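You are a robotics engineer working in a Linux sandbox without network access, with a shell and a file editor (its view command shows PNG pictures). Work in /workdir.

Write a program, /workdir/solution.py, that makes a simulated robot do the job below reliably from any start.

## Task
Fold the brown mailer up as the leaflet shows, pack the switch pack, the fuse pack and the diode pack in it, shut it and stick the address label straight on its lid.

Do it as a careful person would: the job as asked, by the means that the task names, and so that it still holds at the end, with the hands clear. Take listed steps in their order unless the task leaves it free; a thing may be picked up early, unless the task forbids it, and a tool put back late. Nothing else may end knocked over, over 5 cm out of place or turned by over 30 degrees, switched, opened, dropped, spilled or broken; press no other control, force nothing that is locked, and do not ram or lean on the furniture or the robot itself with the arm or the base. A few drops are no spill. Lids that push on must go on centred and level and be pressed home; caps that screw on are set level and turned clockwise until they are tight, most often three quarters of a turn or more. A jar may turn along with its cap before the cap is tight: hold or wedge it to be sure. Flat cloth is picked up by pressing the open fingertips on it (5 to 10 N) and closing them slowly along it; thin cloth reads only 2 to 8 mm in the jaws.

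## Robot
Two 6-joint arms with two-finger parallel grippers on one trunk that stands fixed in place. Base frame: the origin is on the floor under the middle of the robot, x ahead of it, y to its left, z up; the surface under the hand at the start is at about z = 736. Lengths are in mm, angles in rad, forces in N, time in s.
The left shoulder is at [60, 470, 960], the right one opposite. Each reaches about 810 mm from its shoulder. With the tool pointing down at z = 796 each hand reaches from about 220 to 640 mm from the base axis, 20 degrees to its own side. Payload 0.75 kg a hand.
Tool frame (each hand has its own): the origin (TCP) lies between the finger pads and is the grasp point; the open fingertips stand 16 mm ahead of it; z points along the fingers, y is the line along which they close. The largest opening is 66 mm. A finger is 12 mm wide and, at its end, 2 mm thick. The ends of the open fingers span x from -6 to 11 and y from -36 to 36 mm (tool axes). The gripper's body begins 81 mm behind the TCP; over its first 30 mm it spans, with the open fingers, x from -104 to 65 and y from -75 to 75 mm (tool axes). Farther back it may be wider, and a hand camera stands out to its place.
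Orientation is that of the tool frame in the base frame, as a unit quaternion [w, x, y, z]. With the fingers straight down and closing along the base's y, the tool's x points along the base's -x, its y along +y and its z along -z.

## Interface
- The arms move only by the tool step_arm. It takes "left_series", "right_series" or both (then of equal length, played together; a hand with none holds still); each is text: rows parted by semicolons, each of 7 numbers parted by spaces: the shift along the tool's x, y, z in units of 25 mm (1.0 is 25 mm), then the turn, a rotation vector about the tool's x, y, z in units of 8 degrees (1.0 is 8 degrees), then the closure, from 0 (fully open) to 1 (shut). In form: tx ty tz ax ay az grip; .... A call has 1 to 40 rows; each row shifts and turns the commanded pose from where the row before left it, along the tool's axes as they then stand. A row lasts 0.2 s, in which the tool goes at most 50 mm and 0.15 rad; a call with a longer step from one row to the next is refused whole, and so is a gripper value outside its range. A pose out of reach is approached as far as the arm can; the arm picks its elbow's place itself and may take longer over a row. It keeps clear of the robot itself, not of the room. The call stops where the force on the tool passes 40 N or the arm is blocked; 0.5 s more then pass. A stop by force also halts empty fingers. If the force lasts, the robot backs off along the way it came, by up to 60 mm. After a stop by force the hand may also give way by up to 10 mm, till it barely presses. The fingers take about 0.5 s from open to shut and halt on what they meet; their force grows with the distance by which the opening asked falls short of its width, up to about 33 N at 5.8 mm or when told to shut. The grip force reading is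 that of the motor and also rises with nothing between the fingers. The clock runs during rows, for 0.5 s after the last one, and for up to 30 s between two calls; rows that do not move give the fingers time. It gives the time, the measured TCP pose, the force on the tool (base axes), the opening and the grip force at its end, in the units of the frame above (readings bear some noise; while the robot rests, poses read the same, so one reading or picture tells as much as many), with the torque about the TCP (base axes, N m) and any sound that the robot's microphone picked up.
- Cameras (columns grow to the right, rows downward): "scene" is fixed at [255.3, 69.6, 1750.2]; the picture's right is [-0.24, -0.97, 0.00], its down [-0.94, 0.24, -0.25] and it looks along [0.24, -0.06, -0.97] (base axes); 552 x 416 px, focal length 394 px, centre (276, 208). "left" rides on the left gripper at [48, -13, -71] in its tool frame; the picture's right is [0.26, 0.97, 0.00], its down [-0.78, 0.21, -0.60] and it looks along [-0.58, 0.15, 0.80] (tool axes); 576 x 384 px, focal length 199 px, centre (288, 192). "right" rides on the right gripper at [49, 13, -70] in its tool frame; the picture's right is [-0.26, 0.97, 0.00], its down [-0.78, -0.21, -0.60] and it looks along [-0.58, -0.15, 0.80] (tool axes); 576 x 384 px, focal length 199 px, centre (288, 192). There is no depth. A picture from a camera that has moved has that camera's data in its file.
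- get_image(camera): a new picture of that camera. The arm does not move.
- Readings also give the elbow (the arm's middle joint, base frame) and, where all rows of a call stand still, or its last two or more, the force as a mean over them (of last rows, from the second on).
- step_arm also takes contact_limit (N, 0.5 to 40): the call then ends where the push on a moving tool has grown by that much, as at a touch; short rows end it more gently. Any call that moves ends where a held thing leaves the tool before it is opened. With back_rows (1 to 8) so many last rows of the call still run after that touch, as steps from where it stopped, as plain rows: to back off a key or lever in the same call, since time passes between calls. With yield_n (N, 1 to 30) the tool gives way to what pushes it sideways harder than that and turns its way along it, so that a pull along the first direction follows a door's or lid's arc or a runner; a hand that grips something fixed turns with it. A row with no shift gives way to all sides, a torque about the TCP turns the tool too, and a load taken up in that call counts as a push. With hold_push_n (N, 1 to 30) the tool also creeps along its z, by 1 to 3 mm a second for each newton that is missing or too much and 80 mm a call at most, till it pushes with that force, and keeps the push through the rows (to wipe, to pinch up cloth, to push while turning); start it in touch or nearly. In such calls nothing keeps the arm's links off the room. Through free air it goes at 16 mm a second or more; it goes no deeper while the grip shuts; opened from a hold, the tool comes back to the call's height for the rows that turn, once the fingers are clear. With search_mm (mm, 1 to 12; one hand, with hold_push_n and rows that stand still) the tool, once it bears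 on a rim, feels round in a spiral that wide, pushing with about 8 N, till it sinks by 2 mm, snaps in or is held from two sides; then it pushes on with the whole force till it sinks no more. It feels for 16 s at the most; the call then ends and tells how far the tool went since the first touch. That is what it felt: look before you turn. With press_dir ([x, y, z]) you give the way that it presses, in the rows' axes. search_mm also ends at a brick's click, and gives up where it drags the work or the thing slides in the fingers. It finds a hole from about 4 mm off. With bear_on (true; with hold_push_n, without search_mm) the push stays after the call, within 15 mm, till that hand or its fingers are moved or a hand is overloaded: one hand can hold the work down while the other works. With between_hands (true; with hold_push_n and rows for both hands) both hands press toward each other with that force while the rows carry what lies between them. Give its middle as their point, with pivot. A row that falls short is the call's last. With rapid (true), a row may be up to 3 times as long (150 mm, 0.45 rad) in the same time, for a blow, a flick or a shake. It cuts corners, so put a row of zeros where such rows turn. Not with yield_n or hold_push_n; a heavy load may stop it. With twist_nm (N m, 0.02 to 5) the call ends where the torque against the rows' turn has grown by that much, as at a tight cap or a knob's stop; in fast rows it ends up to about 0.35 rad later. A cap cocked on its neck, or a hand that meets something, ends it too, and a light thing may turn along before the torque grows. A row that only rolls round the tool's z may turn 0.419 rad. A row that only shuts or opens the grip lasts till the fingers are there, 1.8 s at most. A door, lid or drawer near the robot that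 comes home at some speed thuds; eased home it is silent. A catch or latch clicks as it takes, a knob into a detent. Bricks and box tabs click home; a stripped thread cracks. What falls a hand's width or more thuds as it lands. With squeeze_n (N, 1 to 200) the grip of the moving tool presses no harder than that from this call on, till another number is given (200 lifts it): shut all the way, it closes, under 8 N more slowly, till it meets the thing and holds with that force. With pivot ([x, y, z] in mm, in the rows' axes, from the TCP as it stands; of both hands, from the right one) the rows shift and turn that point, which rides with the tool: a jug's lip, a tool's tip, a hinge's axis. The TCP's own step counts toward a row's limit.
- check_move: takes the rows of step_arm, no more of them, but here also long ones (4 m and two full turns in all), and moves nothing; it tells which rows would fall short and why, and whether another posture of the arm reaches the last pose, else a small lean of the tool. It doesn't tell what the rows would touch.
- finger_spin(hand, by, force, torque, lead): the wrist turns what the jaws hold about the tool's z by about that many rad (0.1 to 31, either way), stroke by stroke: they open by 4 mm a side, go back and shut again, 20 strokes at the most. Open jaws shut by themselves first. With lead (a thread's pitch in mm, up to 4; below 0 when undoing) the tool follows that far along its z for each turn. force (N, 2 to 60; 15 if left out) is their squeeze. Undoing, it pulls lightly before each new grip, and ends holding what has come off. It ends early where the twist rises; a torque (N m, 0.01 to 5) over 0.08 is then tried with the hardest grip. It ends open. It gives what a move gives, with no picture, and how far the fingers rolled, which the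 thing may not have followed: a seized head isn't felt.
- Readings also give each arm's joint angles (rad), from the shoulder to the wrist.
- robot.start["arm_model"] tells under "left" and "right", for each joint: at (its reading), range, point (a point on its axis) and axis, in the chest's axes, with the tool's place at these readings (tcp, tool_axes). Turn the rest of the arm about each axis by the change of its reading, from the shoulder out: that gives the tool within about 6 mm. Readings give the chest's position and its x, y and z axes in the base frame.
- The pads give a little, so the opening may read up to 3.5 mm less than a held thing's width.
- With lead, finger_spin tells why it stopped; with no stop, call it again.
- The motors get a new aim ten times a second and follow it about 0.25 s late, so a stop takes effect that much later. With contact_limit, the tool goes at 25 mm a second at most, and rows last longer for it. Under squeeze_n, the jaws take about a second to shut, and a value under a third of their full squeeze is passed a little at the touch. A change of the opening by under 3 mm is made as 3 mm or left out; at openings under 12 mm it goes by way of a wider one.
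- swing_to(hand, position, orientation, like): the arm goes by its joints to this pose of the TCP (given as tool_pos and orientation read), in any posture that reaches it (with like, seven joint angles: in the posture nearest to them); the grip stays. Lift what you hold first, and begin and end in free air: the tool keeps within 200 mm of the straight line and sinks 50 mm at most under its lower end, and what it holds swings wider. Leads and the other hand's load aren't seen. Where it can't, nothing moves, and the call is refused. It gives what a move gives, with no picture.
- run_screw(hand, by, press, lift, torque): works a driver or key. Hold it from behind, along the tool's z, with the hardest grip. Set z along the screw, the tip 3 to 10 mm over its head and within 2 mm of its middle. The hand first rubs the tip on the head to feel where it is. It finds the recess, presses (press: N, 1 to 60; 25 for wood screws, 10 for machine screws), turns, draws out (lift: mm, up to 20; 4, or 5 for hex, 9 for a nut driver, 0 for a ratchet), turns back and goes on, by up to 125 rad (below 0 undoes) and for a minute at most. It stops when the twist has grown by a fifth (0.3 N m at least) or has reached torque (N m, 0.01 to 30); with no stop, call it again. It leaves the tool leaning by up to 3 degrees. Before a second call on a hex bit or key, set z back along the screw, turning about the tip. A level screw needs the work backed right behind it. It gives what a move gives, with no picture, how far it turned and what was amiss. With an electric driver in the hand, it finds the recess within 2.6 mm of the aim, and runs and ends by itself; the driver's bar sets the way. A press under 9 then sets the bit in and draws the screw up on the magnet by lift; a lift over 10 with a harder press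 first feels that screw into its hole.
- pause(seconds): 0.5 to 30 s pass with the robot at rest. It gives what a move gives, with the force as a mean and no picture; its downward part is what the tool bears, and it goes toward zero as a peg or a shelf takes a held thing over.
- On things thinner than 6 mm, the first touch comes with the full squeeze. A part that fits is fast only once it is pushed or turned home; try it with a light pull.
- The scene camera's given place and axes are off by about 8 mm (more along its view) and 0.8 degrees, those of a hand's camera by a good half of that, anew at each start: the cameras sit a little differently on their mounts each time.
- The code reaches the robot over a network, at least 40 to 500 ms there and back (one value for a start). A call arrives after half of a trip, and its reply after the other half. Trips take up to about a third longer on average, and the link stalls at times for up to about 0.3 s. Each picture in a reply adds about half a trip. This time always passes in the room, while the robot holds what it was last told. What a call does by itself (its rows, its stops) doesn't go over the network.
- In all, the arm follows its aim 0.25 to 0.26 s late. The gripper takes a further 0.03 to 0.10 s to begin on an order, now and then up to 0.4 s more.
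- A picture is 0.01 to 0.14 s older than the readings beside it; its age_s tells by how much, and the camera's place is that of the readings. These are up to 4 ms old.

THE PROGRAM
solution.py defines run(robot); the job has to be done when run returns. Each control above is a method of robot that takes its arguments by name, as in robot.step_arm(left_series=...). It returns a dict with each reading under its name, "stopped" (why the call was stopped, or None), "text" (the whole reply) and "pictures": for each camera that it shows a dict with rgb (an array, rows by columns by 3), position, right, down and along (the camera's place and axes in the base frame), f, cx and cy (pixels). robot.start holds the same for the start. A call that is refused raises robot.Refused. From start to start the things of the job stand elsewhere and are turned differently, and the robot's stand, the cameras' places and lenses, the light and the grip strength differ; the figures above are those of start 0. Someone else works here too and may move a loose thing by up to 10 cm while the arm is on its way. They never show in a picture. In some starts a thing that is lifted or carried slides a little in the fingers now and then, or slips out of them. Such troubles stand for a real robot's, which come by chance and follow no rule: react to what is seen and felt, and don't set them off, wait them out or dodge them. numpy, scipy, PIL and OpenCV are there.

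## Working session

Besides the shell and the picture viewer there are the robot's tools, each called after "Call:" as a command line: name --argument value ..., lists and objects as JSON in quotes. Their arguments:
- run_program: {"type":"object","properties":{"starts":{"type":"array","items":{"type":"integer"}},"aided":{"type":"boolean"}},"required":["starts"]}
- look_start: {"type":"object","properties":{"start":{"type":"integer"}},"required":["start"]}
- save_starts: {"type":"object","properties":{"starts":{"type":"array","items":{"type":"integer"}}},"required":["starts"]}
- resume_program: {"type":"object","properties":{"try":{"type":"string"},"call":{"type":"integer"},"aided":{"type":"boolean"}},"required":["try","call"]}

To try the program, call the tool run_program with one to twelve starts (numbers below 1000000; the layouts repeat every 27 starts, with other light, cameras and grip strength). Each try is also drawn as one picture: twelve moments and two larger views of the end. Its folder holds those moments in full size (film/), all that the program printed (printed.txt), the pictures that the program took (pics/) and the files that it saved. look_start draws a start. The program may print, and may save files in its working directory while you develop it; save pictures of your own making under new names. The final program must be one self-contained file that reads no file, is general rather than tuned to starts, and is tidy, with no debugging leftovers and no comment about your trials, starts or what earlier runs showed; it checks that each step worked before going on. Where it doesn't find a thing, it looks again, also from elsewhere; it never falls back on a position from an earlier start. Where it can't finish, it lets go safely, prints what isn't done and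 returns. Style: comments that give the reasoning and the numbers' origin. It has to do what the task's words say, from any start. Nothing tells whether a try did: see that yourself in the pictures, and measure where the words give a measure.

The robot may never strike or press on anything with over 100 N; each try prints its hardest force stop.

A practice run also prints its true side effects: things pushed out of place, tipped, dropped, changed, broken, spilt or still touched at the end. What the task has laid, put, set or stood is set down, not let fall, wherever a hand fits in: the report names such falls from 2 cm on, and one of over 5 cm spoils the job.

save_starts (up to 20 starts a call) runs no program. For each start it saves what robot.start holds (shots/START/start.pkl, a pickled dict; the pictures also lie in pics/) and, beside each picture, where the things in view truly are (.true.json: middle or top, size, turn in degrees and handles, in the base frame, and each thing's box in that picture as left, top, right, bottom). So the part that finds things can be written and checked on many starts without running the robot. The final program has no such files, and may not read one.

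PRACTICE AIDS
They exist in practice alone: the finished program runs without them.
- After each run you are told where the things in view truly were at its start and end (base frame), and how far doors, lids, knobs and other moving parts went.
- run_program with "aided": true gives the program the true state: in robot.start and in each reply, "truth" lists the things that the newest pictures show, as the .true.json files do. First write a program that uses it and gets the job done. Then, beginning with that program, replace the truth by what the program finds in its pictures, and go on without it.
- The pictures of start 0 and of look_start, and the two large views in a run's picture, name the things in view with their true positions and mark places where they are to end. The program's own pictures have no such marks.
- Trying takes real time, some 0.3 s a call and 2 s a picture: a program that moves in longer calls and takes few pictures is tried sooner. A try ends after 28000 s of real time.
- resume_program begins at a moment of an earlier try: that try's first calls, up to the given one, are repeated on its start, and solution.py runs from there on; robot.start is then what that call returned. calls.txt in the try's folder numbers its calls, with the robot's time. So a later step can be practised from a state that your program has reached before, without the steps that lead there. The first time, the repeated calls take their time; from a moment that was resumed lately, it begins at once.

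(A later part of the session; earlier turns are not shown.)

```bash
cd /workdir && cat src/65_handling.py; cat src/58_planning.py
```

```text
# ---------------------------------------------------------------------------
# Handling the mailer
# ---------------------------------------------------------------------------

# Card grips the table about as hard as it is pressed on it, and a fingertip grips card a little better.
DRAGGING_FORCE = 13.0
NEAR = 14  # sliding is too rough to bring the mailer any nearer to a station
UNLIKE = -200  # hands and their shadows do not bring the likeness of the true shape down that far


class Handler(Bench):
    def keys(self, part):
        """A part's keys in the room, for the mailer as it is known now."""
        pose = self.mailer.pose if part.anchor is None else part.anchor
        return [key._replace(tool=pose @ key.tool, push=rotate(pose, key.push))
                for key in part.stroke.single(part.way, self.shape)]

    def path(self, part, keys):
        path = Path(part.arm)
        for key in keys:
            path.line(key.tool, key.speed, fingertip(part.stroke.ways.finger[part.way], key.gap), key.gap, key.push)
            path.wait(key.wait)
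        return path

    def confirm(self, *arms):
        """Look, and make sure that the mailer still has the shape that is reckoned with."""
        if self.look(*arms) < UNLIKE:
            raise Setback('the mailer has changed its shape')

    def approach(self, parts):
        """Bring the hands to their first keys.  Tells whether the mailer is still where it was."""
        firsts = {part.arm: self.keys(part)[0] for part in parts}
        self.deploy({arm: (arm.solve(key.tool), key.gap) for arm, key in firsts.items()})
        before = self.mailer.pose
        self.confirm(*firsts)
        return Stations.apart(before, self.mailer.pose) < 12

    def engage(self, task, later=(), together=0):
        """Make ready for a task.  Gives the arms' parts."""
        for later in itertools.tee(later):
            parts = self.arrange(task, later, together)
            if self.approach(parts):
                return parts
        raise Setback('the mailer keeps moving')

    def arrange(self, task, later=(), together=0):
        """Slide the mailer, if need be, to where the task and later ones can be done."""
        room, arms = self.room, self.rig.arms
        goal, shunned = None, []
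        for attempt in range(20):
            here = self.mailer.pose
            cost, parts = cast_task(room, arms, task, here)
            later, soon, tasks = itertools.tee(later, 3)
            if goal is None and cost < 7 and all(cast_task(room, arms, other, here)[0] < 7
                                                 for other in itertools.islice(soon, together)):
                return parts
            stations = Stations(room, arms, self.mailer, shunned)
            arrived = goal is not None and Stations.apart(here, stations.poses[goal]) < NEAR
            if parts and (arrived or len(shunned) > 1 or attempt > 15):
                return parts
            if goal is None or arrived or stations.effort[goal] == np.inf:
                goal = stations.best_for(itertools.chain([task], tasks), self.random, 0 if parts else NEAR + 4)
            if parts and (goal is None or Stations.apart(here, stations.poses[goal]) < NEAR):
                return parts
            if goal is None:
                self.cramped, self.cleared = task, not PACKS.keys() & self.things.keys()
                raise Setback('there is no free place on the table where the arms can do this')
            if not self.slide(stations.track(goal)):
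                goal, shunned = None, shunned + [stations.track(goal)[:3][-1]]
        raise Setback('the mailer does not get to where it can be worked on')

    def reach_in(self, *parts):
        """The first two keys of a stroke are free of the card, so the aim can be corrected there."""
        for k, within in enumerate((4.0, 2.0)):
            self.rig.move(*[self.path(part, [self.keys(part)[k]]).wait() for part in parts])
            self.rig.settle(*[part.arm for part in parts], within=within)

    def take_hold(self, *parts):
        """Go as far as the third key.  The arms are stiff: if a push is to have the force meant,
        it has to be reckoned from the height at which the tip truly came to rest."""
        self.reach_in(*parts)
        self.rig.move(*[self.path(part, [self.keys(part)[2]]) for part in parts])
        pushing = [part.arm for part in parts if part.arm.push.any()]
        for arm in pushing:
            arm.trim[:3] = 0
        self.rig.move(*[Path(arm).by(Z * (apply(arm.tool(), TIP) - apply(arm.tool(arm.q), TIP))) for arm in pushing])

    def lift_off(self, *arms, gap=None):
        """Take the load off where the hands are, open them if a gap is given, and draw them back."""
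        self.rig.move(*[Path(arm).through([arm.joints()], push=NO_PUSH).wait(gap=gap).wait(0.6 if gap else 0)
                        .by(8 * Z, 40).line(shift(25 * Z) @ arm.tool() @ shift(-20 * Z)) for arm in arms])

    def let_go(self, arm):
        """Note that a hand has opened from its load."""
        arm.load, self.rig.squeeze = None, FULL_SQUEEZE

    def slide(self, track):
        """Slide the mailer along the track as far as one hold allows.  Tells whether there was a hold."""
        carry, parts, track = self.hold_for(track)
        if parts and self.approach(parts):
            carry(parts, np.concatenate([[self.mailer.pose], track[1:]]))
            self.confirm(*[part.arm for part in parts])
        return bool(parts)

    def hold_for(self, track):
        """The hold with which the mailer gets farthest: how it is used, its parts and its stretch of the track."""
        arms, shape = self.rig.arms, self.shape
        holds = [(self.tow, Task([stroke]), [arm], track) for stroke in handles(shape) for arm in arms[::-1]]
        spots, spread, middle = drag_spots(shape)
        if len(spots):
            both = Task([pressing(shape, spots, push=-DRAGGING_FORCE * Z)] * 2, no_nearer_than(spread))
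            # One fingertip can shift the mailer but not turn it.
            one = Task([pressing(shape, [middle], push=-DRAGGING_FORCE * Z)])
            straight = np.r_[True, np.cumprod(abs(wrap(yaw_of(track[1:]) - yaw_of(track[1]))) < 5) > 0]
            holds += [(self.drag, both, arms, track)]
            holds += [(self.drag, one, [arm], pose_of(track[0, :3, :3], track[straight, :3, 3])) for arm in arms]
        holds = [hold for hold in holds if not any(arm.load for arm in hold[2])]
        costs = [[holding_costs(self.room, *part, poses) for part in zip(users, task.strokes)]
                 for _, task, users, poses in holds]
        for limit, least in ((5, min(len(track), 4)), (20, 2)):
            counts = range(len(track), least - 1, -1)
            for count, ((carry, task, users, poses), cost) in itertools.product(counts, zip(holds, costs)):
                if count <= len(poses) and Stations.apart(poses[0], poses[count - 1]) > 12:
                    cost, parts = pair_up(users, task, [c[count - 1] for c in cost], poses[:count][::-3])
                    if cost < limit:
                        return carry, parts, poses[:count]
        return None, None, track

    def drag(self, parts, track):
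        """Drag the blank by the friction of fingertips, looking after every few steps whether it still follows."""
        self.take_hold(*parts)
        holds = {arm: inverse(track[0]) @ arm.tool(arm.q) for arm, *_ in parts}
        poses = Stations.in_steps(track, 10)
        for first in range(0, len(poses) - 1, 6):
            leg, paths = poses[first:first + 7], [Path(arm) for arm in holds]
            for path, hold in zip(paths, holds.values()):
                for q, ahead in zip(path.arm.solve(leg[1:] @ hold), unit(np.diff(apply(leg @ hold, TIP), axis=0))):
                    path.through([q], push=DRAGGING_FORCE * (0.5 * ahead - Z))
            self.rig.move(*paths)
            self.mailer = self.mailer.at(leg[-1])
            self.look(*holds)
            if max(norm(apply(self.mailer.pose @ hold, TIP) - apply(arm.tool(), TIP))
                   for arm, hold in holds.items()) > 14:
                break
        self.lift_off(*holds)

    def tow(self, parts, track):
        """Take the mailer along by a flap.
        That is lifted a little, so that the arm's sag does not press it on the table."""
        (part,), rig = parts, self.rig
        arm, keys = part.arm, self.keys(part)
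        self.reach_in(part)
        tools = Stations.in_steps(track, 14) @ inverse(track[0]) @ keys[2].tool
        rig.move(self.path(part, keys[2:3]).by(4 * Z, 20).through(arm.solve(shift(4 * Z) @ tools)).by(-4 * Z, 20))
        self.mailer = self.mailer.at(track[-1])
        rig.move(self.path(part, self.keys(part)[3:]))

    def get_clear(self):
        """From wherever a setback has left the hands: let go of the card and park."""
        for attempt in range(4):
            try:
                for arm in self.rig.arms:
                    tip = apply(arm.tool(), TIP)
                    if attempt or self.mailer.distance(tip) < arm.gap / 2 + 25 or tip[2] < self.rig.table_z + 40:
                        # Fingers that lie on the table have no room to open.
                        may_open = not arm.load and tip[2] >= self.rig.table_z + 20
                        self.lift_off(arm, gap=max(arm.gap, 20) if may_open else None)
                return self.park()
            except Setback as trouble:
                print(f'While getting clear: {trouble}.')
        raise GiveUp('the hands cannot get clear')

    def recover(self, outcome):
        """Get clear and look afresh, first from above and then from close by."""
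        self.get_clear()
        guesses = rockings(self.mailer)
        if self.look(guesses=guesses) < 0:
            # The box looks much the same from behind, but no mishap turns it that far.
            view, yaws = self.rig.view(), yaw_of(self.mailer.pose) + np.arange(-88, 89, 4)
            self.look(guesses=[self.mailer, *(search(view, guess, 250, yaws)[1] for guess in guesses)])
        self.inspect(outcome, thorough=True)

    def perform(self, parts, lift=0):
        """Make the first part's stroke while the other hand, if it has a part, holds the mailer."""
        worker, *holders = parts
        self.take_hold(*holders)
        holds = [self.keys(holder)[2] for holder in holders]
        for hold in holds:
            self.mailer = self.mailer.bent(hold.shape.angles)
            self.look(worker.arm)
        if lift:
            self.rig.move(*[Path(holder.arm).wait(push=NO_PUSH).by(lift * Z, 40) for holder in holders])
        try:
            self.take_hold(worker)
        finally:
            if lift:  # let go while it is tipped, the mailer would fall on its back
                self.rig.move(*[Path(holder.arm).by(-lift * Z, 30).wait(0.4, push=hold.push)
                                for holder, hold in zip(holders, holds)])
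        keys = self.keys(worker)
        found = worker.arm.tool(worker.arm.q) @ inverse(keys[2].tool)
        *keys, last = (key._replace(tool=found @ key.tool) for key in keys[3:])
        # A fingertip may stick in a crease.  If the stroke ends by pressing, it holds the mailer down for the holder.
        stays = keys[-1].push.any()
        self.rig.move(self.path(worker, keys if stays else [*keys, last]))
        for holder in holders:
            self.lift_off(holder.arm, gap=holder.stroke.keys[0].gap)
        if stays:
            self.rig.move(self.path(worker, [last]))
# ---------------------------------------------------------------------------
# Planning: which arm, which way, and where the mailer has to lie for it
# ---------------------------------------------------------------------------
# A task is one stroke, or two for the two hands (the second mostly holds the
# mailer down).  A station is a pose of the mailer on the table.

# mismatch tells from the two hands' spots what it costs to use them together.
# lift is how far the holding hand raises its part of the mailer while the other gets underneath.
Task = namedtuple('Task', 'strokes mismatch lift', defaults=(lambda a, b: 0, 0))
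# anchor is the frame in which the stroke is told, if that is not the mailer's.
Part = namedtuple('Part', 'arm stroke way anchor', defaults=[None])
# The crowding up to which a station is aimed at, and up to which it will do once the mailer has got near it.
ROOMY, CRAMPED = 0.95, 1.16


def no_nearer_than(distance):
    return lambda a, b: np.where(norm(a - b) > distance, 0, np.inf)


def way_costs(room, arm, stroke, stations):
    """How awkward each way of the stroke is for the arm, by station and way; inf if it cannot be done."""
    wrists = np.array([apply(key.tool, -HAND * Z) for key in stroke.keys], np.float32)
    shoulders = apply(inverse(stations), arm.shoulder).astype(np.float32)
    station, way = np.nonzero(np.all([norm(w - shoulders[:, None]) < 598 for w in wrists], 0))
    strain, before = np.zeros(len(way)), None
    balls = SPARSE[4 * stroke.picking:]  # to pick a thing up, the fingers have to come near it
    for key in stroke.keys:
        tool = stations[station] @ key.tool[way]
        q = arm.solve(tool)
        tip = apply(tool, fingertip(stroke.ways.finger[way], key.gap))
        # Each of these is 1 at its limit and 0 where there is room to spare.
        tight = [1 - joint_margin(q) / 0.12,
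                 (35 - room.clearance(moved_balls(tool, hand_balls(key.gap, balls)))) / 25,
                 (25 - trunk_gap(arm.shoulder, tool)) / 15,
                 (abs(q - (q if before is None else before)).max(-1) - 0.5) / 0.4,
                 (40 - room.from_edge[room.cells(tip)]) / 25 * (tip[:, 2] < room.table_z + 8) * (not stroke.picking)]
        strain = np.max([strain, *tight], 0)
        station, way, strain, before = (values[strain < 1] for values in (station, way, strain, q))
    costs = np.full((len(stations), len(stroke.ways.cost)), np.inf)
    # The arms were calibrated with the forearm rolled by up to 1.6 rad, and an arm that is
    # nearly straight has little say in how hard it pushes.
    costs[station, way] = (stroke.ways.cost[way] + 4 * strain ** 2 + 0.3 * before[:, 3] ** 2
                           + 5 * np.maximum(0.9 - before[:, 2], 0) ** 2)
    if stroke.toll and len(way):
        station, way = np.unique(station), np.unique(way)
        costs[np.ix_(station, way)] += stroke.toll(arm, some(stroke.ways, way), stations[station])
    return costs


def least_costs(room, arm, stroke, stations):
    """The cost of the best way at each station, worked out in portions that take little memory."""
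    portions = np.array_split(stations, 1 + len(stations) * len(stroke.ways.cost) // 50000)
    return np.concatenate([way_costs(room, arm, stroke, portion).min(1, initial=np.inf) for portion in portions])


def holding_costs(room, arm, stroke, track):
    """The same for keeping hold from the start of a track up to each of its poses.  No joint may flip on the way."""
    costs = way_costs(room, arm, stroke, track)
    costs[1:][abs(np.diff(arm.solve(track[:, None] @ stroke.keys[2].tool), axis=0)).max(-1) > 0.6] = np.inf
    return np.maximum.accumulate(costs)


def swept_balls(arm, stroke, ways, station):
    """The room that the arm takes in the course of each of these ways."""
    keys = stroke.keys[::-1][::1 + len(stroke.keys) // 8]
    return np.concatenate([arm.balls(arm.solve(station @ key.tool[ways]), key.gap, SPARSE) for key in keys], -2)


def cheapest(costs, count):
    order = np.argsort(costs)[:count]
    return order[np.isfinite(costs[order])]


def pair_up(arms, task, costs, stations):
    """The cheapest ways that keep the arms clear of each other at all these stations.  Gives the cost and the parts."""
    strokes = task.strokes
    # A little chance in the short list keeps it from being all of one kind.
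    ways = [cheapest(c + np.random.default_rng(0).uniform(0, 3, len(c)), 100) for c in costs]
    if not all(map(len, ways)):
        return np.inf, None
    if len(strokes) == 1:
        return costs[0].min(), [Part(arms[0], strokes[0], costs[0].argmin())]
    total = (costs[0][ways[0], None] + costs[1][ways[1]]
             + task.mismatch(strokes[0].ways.spot[ways[0], None], strokes[1].ways.spot[ways[1]]))
    first, second = ([swept_balls(*part, station).astype(np.float32) for station in stations]
                     for part in zip(arms, strokes, ways))
    best = (np.inf, None)
    for k, row in enumerate(total):
        worth = np.flatnonzero(row < best[0])
        if len(worth):
            apart = np.min([balls_apart(a[k], b[worth]) for a, b in zip(first, second)], 0)
            row = row[worth] + np.where(apart > 10, 4 * np.maximum((35 - apart) / 25, 0) ** 2, np.inf)
            if row.min() < best[0]:
                best = (row.min(), list(map(Part, arms, strokes, (ways[0][k], ways[1][worth[row.argmin()]]))))
    return best


def has_room(room, task, stations, limit):
    """Whether the mailer can go through the task's shapes at these stations."""
    return np.all([room.crowding(key.shape, stations) < limit for key in task.strokes[0].keys[2::3]], 0)


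def cast_task(room, arms, task, station):
    """Share a task out among the arms.  Gives the cost and the parts."""
    if not has_room(room, task, station[None], CRAMPED):
        return np.inf, None
    return min((pair_up(order, task, [way_costs(room, *part, station[None])[0] for part in zip(order, task.strokes)],
                        [station]) for order in (arms, arms[::-1])), key=lambda option: option[0])


def drag_spots(shape):
    """Where fingertips can press the mailer to drag it: on small panels that lie flat on the table, or on the
    shut box.  Also gives how far apart two of them have to be to turn it, and a spot near its centre of mass."""
    if shape.shut:
        return rectangle_corners((130, 72), BOX_HEIGHT), 140.0, BOX_HEIGHT * Z
    spots = [shape.corners(name).mean(0) * LEVEL + CARD * Z for name in NAMES
             if shape.corners(name)[:, 2].max() < 6 and name.endswith(('ear', 'wing', 'er wall'))]
    return np.reshape(spots, (-1, 3)), 240.0, np.array([0, 80 if shape.angles['bottom'] > 5 else 25, CARD])


def hold_strain(room, arms, shape, stations):
    """Roughly how hard it is to shift and to turn the mailer at these stations: from 0 (easy) to 1 (impossible)."""
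    towing = np.full(len(stations), np.inf)
    for count, stroke, arm in itertools.product((4, 24), handles(shape), arms[::-1]):
        dear = towing > 3
        towing[dear] = np.minimum(towing[dear], least_costs(room, arm, stroke.thinned(count), stations[dear]))
    spots, spread, _ = drag_spots(shape)
    there = apply(stations[:, None], spots)
    left, right = np.maximum([(norm((there - shoulder) * LEVEL) - 600) / 60 for shoulder in SHOULDER.values()],
                             np.maximum((45 - room.from_edge[room.cells(there)]) / 25, 0.25))
    a, b = np.nonzero(norm(spots - spots[:, None]) > spread)
    turning = np.minimum(np.clip(towing / 6 - 0.5, 0, 1), np.maximum(left[:, a], right[:, b]).min(1, initial=1))
    return np.minimum(turning, np.minimum(left, right).min(1, initial=1)), turning


class Stations:
    """A grid of stations, and the shortest way to slide the mailer to each of them."""

    TICKS = np.arange(200, 621, 20.0), np.arange(-420, 161, 20.0), np.arange(0, 360, 10.0)
    LEVER = 2.5  # mm of sliding that a degree of turning counts as

    def __init__(self, room, arms, mailer, shunned=()):
        self.room, self.arms, self.start = room, arms, mailer.pose
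        x, y, yaw = np.meshgrid(*self.TICKS, indexing='ij')
        self.poses = lying(x, y, room.table_z, yaw).reshape(-1, 4, 4)
        self.crowding = np.concatenate([room.crowding(mailer, part) for part in np.array_split(self.poses, 30)])
        free, strains = self.crowding < 1, np.ones((2, x.size))
        strains[:, free] = np.maximum(self.crowding[free],
                                      hold_strain(room, arms, mailer.at(np.eye(4)), self.poses[free]))
        for pose in shunned:
            strains[1, self.apart(self.poses, pose) < 36] = 1
        toll, turning_toll = np.where(strains < 1, 1 + 30 * strains ** 2, np.inf)
        self.crowding = strains[0]
        index = np.arange(x.size).reshape(x.shape)
        links = []
        for step in itertools.product((-1, 0, 1), repeat=3):
            a, b = index.ravel(), np.roll(index, step, (0, 1, 2)).ravel()
            length = self.apart(self.poses[a], self.poses[b])
            tolls = np.maximum(turning_toll[a], turning_toll[b]) if step[2] else toll[b]
            links.append(np.c_[a, b, length * np.where(length > 0, tolls, 0)][length < 40])
        # If a mishap has left the mailer where no station is free, it makes for the nearest that is.
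        lengths = self.apart(self.poses, self.start) + 1
        near = np.flatnonzero(lengths <= max(37, lengths[toll < np.inf].min(initial=120)))
        links.append(np.c_[np.full(len(near), x.size), near, (lengths * toll)[near]])
        a, b, length = np.concatenate(links).T
        use = np.isfinite(length) & (length > 0)
        graph = sparse.csr_matrix((length[use], (a[use].astype(int), b[use].astype(int))), (x.size + 1,) * 2)
        effort, self.previous = dijkstra(graph, indices=x.size, return_predecessors=True)
        self.effort = effort[:-1]

    @classmethod
    def apart(cls, a, b):
        return np.hypot(norm(a[..., :2, 3] - b[..., :2, 3]), cls.LEVER * wrap(yaw_of(a) - yaw_of(b)))

    @classmethod
    def in_steps(cls, track, step):
        return np.concatenate([track[:1]] + [between(a, b, np.linspace(0, 1, int(cls.apart(a, b) / step) + 2)[1:])
                                             for a, b in zip(track, track[1:])])

    def track(self, goal):
        """The poses on the way from the start to a station."""
        if goal == len(self.poses):
            return self.start[None]
        return np.concatenate([self.track(self.previous[goal]), self.poses[[goal]]])

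    def best_for(self, tasks, random, beyond):
        """A station beyond that distance which serves the first of the tasks and as many as possible of
        those after it, or None.  Mostly a sample of the stations and of the ways is enough to find one."""
        open_to = np.flatnonzero(np.isfinite(self.effort) & (self.apart(self.poses, self.start) >= beyond))
        for tasks, station_count, way_count in zip(itertools.tee(tasks), (1500, None), (60, 300)):
            rounds = self.short_lists(tasks, random.permutation(open_to)[:station_count], way_count)
            merits = {}
            for _, stations in rounds:
                for rank, station in enumerate(stations[:way_count]):
                    # Neighbours in rank are much alike, so once a station has passed, only a few more are tested.
                    if station not in merits and (rank ** 0.5 in range(8) or np.isinf([*merits.values()]).all()):
                        merits[station] = self.merit(station, [task for task, _ in rounds])
            if np.isfinite([*merits.values()]).any() and (len(rounds[0][1]) > 10 or not station_count):
                return max(merits, key=merits.get)
        return None

    def own_costs(self, stations):
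        return self.effort[stations] / 200 + 6 * self.crowding[stations] ** 2

    def short_lists(self, tasks, stations, way_count):
        """For each task, the cheapest stations that serve it and those before it, if each arm is taken by itself."""
        costs, rounds = self.own_costs(stations), []
        for task in tasks:
            alone = np.array([[least_costs(self.room, arm, stroke.thinned(way_count), self.poses[stations])
                               for stroke in task.strokes] for arm in self.arms])
            costs = costs + (alone[:, 0] + alone[::-1, 1:].sum(1)).min(0)
            keep = cheapest(costs, 10 * way_count)
            keep = keep[has_room(self.room, task, self.poses[stations[keep]], ROOMY)][:400] if len(keep) else keep
            if not len(keep):
                break
            stations, costs = stations[keep], costs[keep]
            rounds.append((task, stations))
        return rounds

    def merit(self, station, tasks):
        """What a station is worth for as many of the tasks as both arms together can do there."""
        costs = (cast_task(self.room, self.arms, task, self.poses[station])[0] for task in tasks)
        gains = np.cumsum([9 - cost for cost in itertools.takewhile(np.isfinite, costs)])
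        return max(gains, default=-np.inf) - self.own_costs(station)
```

```bash
cd /workdir && cat src/35_arms.py src/90_job.py
```

```text
# ---------------------------------------------------------------------------
# Driving the arms
# ---------------------------------------------------------------------------

# The servos are springs (N m per rad): to push, a joint is sent past its place.
STIFFNESS = np.array([170.0, 250.0, 230.0, 70.0, 150.0, 25.0])
# The weights of upper arm, forearm and hand: the joint that carries each, its place along the link, and N.
WEIGHTS = (1, 200, 7.8), (2, 170, 7.4), (5, 80, 8.8)
# A joint sags under its load, and friction, which grows with the load, leaves it short of its command.
SAG = np.array([2, 3, 2, 2, 2, 2]) / 1000  # rad per N m
FRICTION = np.array([2.5, 2, 2, 2.5, 4.5, 2.5]) / 1000  # rad
LOAD_FRICTION = np.array([1.9, 2.1, 1.4, 1.9, 1.9, 1.9]) / 1000  # rad per N m
MOTOR_LOW = np.array([-3.0, -1.7, 0.1, -3.04, 0.15, -3.04])
MOTOR_HIGH = np.array([3.0, 1.405, 2.88, 3.04, 2.19, 3.04])
ROW_SECONDS, ROW_SHIFT, ROW_TURN, CALL_ROWS = 0.2, 49.0, 0.147, 40
NO_PUSH = np.zeros(3)

# One step of a path: joints, opening of the fingers, force that the tip exerts.
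Row = namedtuple('Row', 'q gap push')
# What a hand carries, how it holds it, and how wide that is between the fingers.
Load = namedtuple('Load', 'name grip width origin')
FULL_SQUEEZE = 200
# With these joints a hand hangs high, near its shoulder, where it hides no part of the work from the scene camera.
PARKED = {name: np.array([swing, -0.09, 1.78, 0.0, 1.45, 0.0]) for name, swing in (('left', 0.0), ('right', -0.6))}


class Arm:
    """One arm.  Its joint angles are the true ones: the readings plus their calibrated errors."""

    def __init__(self, name, reply):
        self.name, self.shoulder, self.reply = name, SHOULDER[name], reply
        self.nominal_mount = inverse(self.reported()) @ camera_pose(reply['pictures'][name])
        self.set_errors(np.zeros(18))
        self.sent = self.reported()
        self.habits = np.zeros((2, 6))  # this arm's own extra sag and friction, as shares of the usual friction
        self.load = None
        self.restart()

    @property
    def parked(self):
        return PARKED[self.name], OPEN

    def set_errors(self, errors):
        """Errors of the joints' zeros, of the camera's mount and of the arm's foot, six each."""
        self.zero = errors[:6]
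        self.mount = self.nominal_mount @ nudge(errors[6:12])
        self.foot = self.usual_foot = shift(self.shoulder) @ nudge(errors[12:]) @ shift(-self.shoulder)

    def restart(self):
        """Go on from the measured pose."""
        self.q, self.sense, self.trim, self.push = self.joints(), np.zeros(6), np.zeros(6), NO_PUSH
        self.gap = float(np.clip(self.reading('gripper_width'), 0, OPEN))

    def reading(self, key):
        return np.array(self.reply[f'{self.name}_{key}'], float)

    def reported(self):
        axes = Rotation.from_quat(np.roll(self.reading('orientation'), -1))
        return pose_of(axes.as_matrix(), self.reading('tool_pos'))

    def joints(self):
        return backward(self.shoulder, self.reported()) + self.zero

    def tool(self, q=None):
        """The tool's true pose, at the measured joints unless others are given."""
        return self.foot @ forward(self.shoulder, self.joints() if q is None else q)

    def solve(self, tool):
        return backward(self.shoulder, inverse(self.foot) @ tool)

    def balls(self, q, gap, which=slice(None)):
        frames = link_frames(self.shoulder, q)
        return np.concatenate([moved_balls(self.foot @ frames[-1], hand_balls(gap, which)),
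                               moved_balls(self.foot @ frames[2], FOREARM_BALLS)], -2)

    def torques(self, link, point, force):
        """What a force at this point of a link (6: the tool) does to the joints, in N m."""
        frames = np.array(link_frames(self.shoulder, self.q))
        moments = np.cross(apply(frames[link], point) - frames[:6, :3, 3], force) / 1000
        return dot(rotate(frames[:6], JOINT_AXES), moments) * (np.arange(6) <= link)

    def command(self, row):
        """The pose to ask for so that the arm ends up at the row's joints with the row's push."""
        self.sense = np.clip(self.sense + (row.q - self.q) / 0.001, -1, 1)
        self.q, self.gap, self.push = row
        load = sum(self.torques(link, place * Z, -weight * Z) for link, place, weight in WEIGHTS)
        effort = self.torques(6, TIP, row.push)
        # Pressing down takes the arm's weight off the joints, and with it most of their friction.
        self.friction, rubbing = (FRICTION + LOAD_FRICTION * abs(net) for net in (load, load - effort))
        lead = (self.friction * self.habits[0] - SAG * load + rubbing * self.sense * (1 + self.habits[1])
                + effort / STIFFNESS + self.trim)
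        return forward(self.shoulder, np.clip(row.q - self.zero + lead, MOTOR_LOW, MOTOR_HIGH))

    def learn(self):
        """After a long move through free air: adapt to how far it missed."""
        miss = np.clip((self.q - self.joints()) / self.friction, -1, 1)
        self.habits += 0.1 * np.array([miss, miss * self.sense])


class Path:
    """Rows for one arm, built up from where it was last sent."""

    def __init__(self, arm, rows=()):
        self.arm, self.rows = arm, list(rows)
        self.last = rows[-1] if rows else Row(arm.q, arm.gap, arm.push)

    def through(self, joints, gap=None, push=None):
        """Opening and push change evenly on the way."""
        first = self.last
        gap, push = first.gap if gap is None else gap, first.push if push is None else np.asarray(push)
        for k, q in enumerate(joints, 1):
            share = k / len(joints)
            self.last = Row(q, first.gap + (gap - first.gap) * share, first.push + (push - first.push) * share)
            self.rows.append(self.last)
        return self

    def line(self, tool, speed=100.0, point=TIP, gap=None, push=None):
        start = self.arm.tool(self.last.q)
        rows = max(norm(apply(tool, point) - apply(start, point)) / (speed * ROW_SECONDS),
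                   norm(twist_of(inverse(start) @ tool)[:3]) / 0.1)
        joints = self.arm.solve(between(start, tool, np.linspace(0, 1, int(rows) + 2)[1:], point))
        if joint_margin(joints).min() < -0.06 or abs(np.diff([self.last.q, *joints], axis=0)).max() > 0.6:
            raise Setback(f'the {self.arm.name} arm cannot follow a line')
        return self.through(joints, gap, push)

    def by(self, offset, speed=100.0, **changes):
        return self.line(shift(offset) @ self.arm.tool(self.last.q), speed, **changes)

    def wait(self, seconds=ROW_SECONDS, **changes):
        return self.through([self.last.q] * round(seconds / ROW_SECONDS), **changes)


def joint_line(a, b):
    """Joints from a (left out) to b, in steps of at most 35 mm and 0.13 rad of the tool."""
    tools = forward(np.zeros(3), np.linspace(a, b, 13))
    steps = twist_of(inverse(tools[:-1]) @ tools[1:])
    rows = 12 * max(norm(steps[:, :3]).max() / 0.13, norm(steps[:, 3:]).max() / 35)
    return np.linspace(a, b, int(max(rows, abs(b - a).max() / 0.2)) + 2)[1:]


class Rig:
    """The robot's two arms and three cameras."""

    def __init__(self, robot):
        self.robot = robot
        self.left, self.right = self.arms = [Arm(name, robot.start) for name in SHOULDER]
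        self.scene_pose = camera_pose(robot.start['pictures']['scene'])
        self.table_colours = {}
        self.table_z = 736.0  # from the robot's description; calibration replaces it
        self.clicks, self.squeeze = 0, FULL_SQUEEZE
        self.resynchronise()

    def other(self, arm):
        return self.right if arm is self.left else self.left

    def take(self, reply):
        for arm in self.arms:
            arm.reply = reply
        self.clicks += 'click' in reply.get('heard', '')

    def move(self, *paths):
        """Play the paths of one or both arms together."""
        paths = [path for path in paths if path.rows]
        if not paths:
            return
        for path in paths:
            joints, gaps, _ = map(np.array, zip(*path.rows))
            tools = path.arm.tool(joints)
            if (apply(tools, TIP)[:, 2] - abs(tools[:, 2, 1]) * gaps / 2).min() < self.table_z - 6:
                raise Setback('a move would have led into the table')
        # The last row is given twice, so that the arm is at rest when it is read.
        count, rows = max(len(path.rows) for path in paths) + 1, {path.arm: path.rows for path in paths}
        self.play([[(arm.command(rows[arm][:k + 1][-1]) if arm in rows else arm.sent, arm.gap) for arm in self.arms]
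                   for k in range(count)])
        for arm in self.arms:
            # The pads give, so the opening may read 3.5 mm less than the load's width.
            if arm.load and arm.reading('gripper_width') < arm.load.width - 5:
                name, arm.load, self.squeeze = arm.load.name, None, FULL_SQUEEZE
                raise Setback(f'the {name} is not in the hand')

    def play(self, commands):
        """Send commands, each a pose and an opening for either arm, as rows that are short enough."""
        while commands:
            series, sources = ([], []), []
            while commands and len(sources) < CALL_ROWS:
                sources.append(commands)
                steps = np.array([twist_of(inverse(arm.sent) @ pose) for arm, (pose, _) in zip(self.arms, commands[0])])
                parts = int(max(norm(steps[:, :3]).max() / ROW_TURN, norm(steps[:, 3:]).max() / ROW_SHIFT)) + 1
                for arm, step, (_, gap), rows in zip(self.arms, steps / parts, commands[0], series):
                    numbers = (*step[3:] / 25, *np.degrees(step[:3]) / 8, np.clip(1 - gap / OPEN, 0, 1))
                    rows.append(' '.join(f'{number:.6f}' for number in numbers))
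                    arm.sent = arm.sent @ nudge(step)
                commands = commands[1:] if parts == 1 else commands
            reply = self.robot.step_arm(left_series=';'.join(series[0]), right_series=';'.join(series[1]),
                                        squeeze_n=self.squeeze)
            self.take(reply)
            if reply['stopped'] or 'out of reach' in reply['text']:
                self.resynchronise()
                # Card that brushes both fingers counts as a thing held and lost; the move can go on from there.
                brushed = re.search(r'row (\d+).*held thing left', reply['stopped'] or '')
                if not brushed:
                    for arm in self.arms:
                        arm.restart()
                    raise Setback(f"a move was cut short ({str(reply['stopped'] or 'out of reach')[:60]})")
                commands = sources[:int(brushed[1])][-1]

    def resynchronise(self):
        """Rows are relative, so the commanded pose has to be known.  A swing to where the tool is sets it."""
        for arm in self.arms:
            arm.sent = arm.reported()
            try:
                self.take(self.robot.swing_to(
                    hand=arm.name, position=arm.sent[:3, 3].tolist(), like=arm.reading('joint angles').tolist(),
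                    orientation=np.roll(Rotation.from_matrix(arm.sent[:3, :3]).as_quat(), 1).tolist()))
            except self.robot.Refused:
                pass

    def settle(self, *arms, within=0.8):
        """In free air: correct what friction has left of the last move."""
        # An error is put down partly to a bias and partly to the friction, of which a short jerk meets less.
        trims = {arm: (arm.trim.copy(), -0.15 * arm.friction) for arm in arms}
        for to_bias, to_friction in [(0.5, 0)] + 5 * [(0.3, 0.3)]:
            paths = []
            for arm, (bias, friction) in trims.items():
                goal, now = arm.q, arm.joints()
                if norm(apply(arm.tool(now), TIP) - apply(arm.tool(goal), TIP)) > within:
                    # Joints within a count of their encoders are left alone.  About half of an error is chance.
                    off = (goal - now) * (abs(goal - now) > [0.0012, 0.0012, 0.0015, 0.004, 0.003, 0.01])
                    bias += to_bias * off
                    friction += to_friction * off * arm.sense
                    arm.trim = np.where(off, np.clip(bias + friction * np.sign(off), -0.02, 0.02), arm.trim)
                    arm.q = goal - off
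                    paths.append(Path(arm).through([goal]))
            if not paths:
                return
            self.move(*paths)

    def view(self, arm=None):
        """A new picture from an arm's camera, or from the scene camera."""
        name = arm.name if arm else 'scene'
        picture = self.robot.get_image(camera=name)['pictures'][name]
        if name not in self.table_colours:
            self.table_colours[name] = table_colour(picture)
        return View(picture, arm.tool() @ arm.mount if arm else self.scene_pose, self.table_colours[name])
# ---------------------------------------------------------------------------
# The job
# ---------------------------------------------------------------------------

# task(shape) is what the hands do, outcome the angles at which the hinges usually come to rest after it,
# done(shape) the test of success, and action how the step is carried out, unless it is a plain stroke.
Step = namedtuple('Step', 'name task outcome done action', defaults=[None])
TRIES = 6


def past(limits):
    """The test whether any of these hinges is bent by more than its limit."""
    return lambda shape: any(shape.angles[name] > limit for name, limit in limits.items())


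def tray_steps(latched, tries):
    ears = {name: 30 for name in NAMES if name.endswith('ear')}
    yield Step('tip the blank up', tip_up, {'bottom': 38, 'back wall': 38, 'front wall': 8},
               lambda shape: shape.slope('front wall') > 22)
    yield Step('fold the front wall', fold_front_wall, {'bottom': 0, 'front wall': 80},
               past({'front wall': 65, **ears}))
    yield Step('lay the blank down', lay_down, {'bottom': 0}, lambda shape: shape.angles['bottom'] < 10)
    yield Step('fold the back wall', fold_back_wall, {'back wall': 80, 'lid': 0}, past({'back wall': 68, **ears}))
    for side in SIDES:
        outer, top, inner = side_panels(side)
        back, front = (f'{side} {end} ear' for end in ENDS)
        yield Step(f'fold the {back}', partial(fold_back_ear, side=side), {back: 85}, past({back: 68, outer: 22}))
        yield Step(f'crease the {top}', partial(crease_top, side=side), {outer: 0, top: 80},
                   lambda shape, name=inner: shape.slope(name) > 62)
        yield Step(f'fold the {front}', partial(fold_front_ear, side=side), {front: 88}, past({front: 68, outer: 22}))
        if side == 'right':
            yield Step(f'set the {side} side up', partial(roll_side, side=side), side_angles(side, 38, 84, 0),
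                       past({outer: 22}))
        rolled = dict.fromkeys(held_by(side), 90)
        yield Step(f'roll the {side} side in', partial(roll_side, side=side), rolled, partial(Mailer.locked, side=side))
        # Tabs that have not clicked are either propped up above their slots or stuck on the bottom short of them.
        name = f'press the {side} side home'
        remedy = roll_side if tries[name] % 2 else press_side
        yield Step(name, partial(remedy, side=side), rolled, lambda shape, side=side: side in latched)


def lid_steps(reopened):
    for side in SIDES:
        wing = f'{side} wing'
        yield Step(f'fold the {wing}', partial(fold_wing, side=side), {wing: 93}, past({wing: 85, 'lid': 60}))
    yield Step('open the lid again', reopen_lid, {'lid': 10}, lambda shape: not 38 < shape.angles['lid'] <= 68)
    rest = 75 if reopened else 45
    yield Step('crease the tuck flap', crease_tuck, {'tuck': rest}, past({'tuck': 0.8 * rest, 'lid': 68}))
    yield Step('shut the lid', shut_lid, {'lid': 90, 'tuck': 90}, past({'lid': 68}))
    yield Step('press the lid home', press_lid, {'lid': 90, 'tuck': 90}, lambda shape: shape.shut)


class Job(Packer):
    def __init__(self, robot):
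        super().__init__(robot)
        self.tries = Counter()
        self.attempted = {}  # the outcome of a stroke that was begun and has not been seen to work

    def steps_left(self):
        steps = [Step('make room', None, {}, lambda shape: self.cleared, self.make_room),
                 *tray_steps(self.latched, self.tries), *map(self.packing, PACK_PLACES),
                 Step('centre the packs', None, {}, lambda shape: self.centred or self.tries['centre the packs'] > 3,
                      self.centre_packs),
                 *lid_steps(self.tries['open the lid again'] > 0),
                 Step('lay the label on', partial(self.errand, name='label'), {}, lambda shape: self.label is not None,
                      self.lay_label),
                 Step('press the label down', None, {}, lambda shape: 'label' in self.delivered, self.dab_label)]
        laden = any(arm.load for arm in self.rig.arms)
        return [step for step in steps if not step.done(self.mailer or Mailer()) and (step.action or not laden)]

    def packing(self, name):
        return Step(f'pack the {name}', partial(self.errand, name=name), {}, lambda shape: name in self.delivered,
                    partial(self.deliver, name))

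    def fold(self, step, following):
        def later(shape):
            for other in following:
                yield other.task(shape)
                shape = shape.bent(other.outcome)

        task = step.task(self.shape)
        for stroke in task.strokes:  # what has failed twice is tried in other ways
            stroke.ways.cost[:] += max(self.tries[step.name] - 2, 0) * self.random.uniform(-1, 1, len(stroke.ways.cost))
        # Neither the tipped blank nor the shut box is easy to move, so the step after these is provided for at once.
        parts = self.engage(task, later(self.shape.bent(step.outcome)), together=step.task in (tip_up, shut_lid))
        angles, self.attempted = self.mailer.angles, step.outcome
        self.perform(parts, task.lift)
        self.mailer = self.mailer.bent(angles)  # a wall that was held upright sinks back
        if self.inspect(step.outcome) < 0:
            raise Setback('the mailer does not look as expected')
        if not step.done(self.mailer):
            raise Setback('it has not worked')
        self.attempted = {}

    def work(self):
        upset = False
        while steps := self.steps_left():
            step = steps[0]
            try:
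                if upset:
                    self.recover(self.attempted)
                    self.attempted, upset = {}, False
                    continue
                self.count(step.name)
                if step.action:
                    step.action()
                else:
                    self.fold(step, [other for other in steps[1:] if other.task])
            except Setback as trouble:
                print(f'While trying to {step.name}: {trouble}.')
                if upset:
                    self.count('recover')
                upset = True

    def count(self, name):
        self.tries[name] += 1
        if self.tries[name] > TRIES:
            raise GiveUp(f'{TRIES} tries to {name} have failed')

    def set_up(self):
        """At the start the hands hang high above the table, so they can go straight to their parking places."""
        self.rig.move(*[Path(arm).through(joint_line(arm.q, PARKED[arm.name])) for arm in self.rig.arms])
        while True:
            self.count('calibrate')
            try:
                return self.calibrate()
            except Setback as trouble:
                print(f'While calibrating: {trouble}.')
                if self.room:
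                    self.get_clear()

    def finish(self):
        """Put back what is still in a hand, get clear and tell what is left undone."""
        try:
            self.put_back()
            if self.room:
                self.get_clear()
        except (Setback, GiveUp) as trouble:
            print(f'While finishing: {trouble}.')
        left = [step.name for step in self.steps_left()]
        print('Not done: ' + ', '.join(left) + '.' if left else 'The mailer is packed, shut and labelled.')
        if self.label is not None:
            print(f'The label is {abs(wrap(yaw_of(self.label), 180)):.0f} degrees off straight.')


def run(robot):
    job = Job(robot)
    try:
        job.set_up()
        job.work()
    except (Setback, GiveUp, robot.Refused) as trouble:
        print(f'Giving up: {trouble}.')
    finally:
        job.finish()
```

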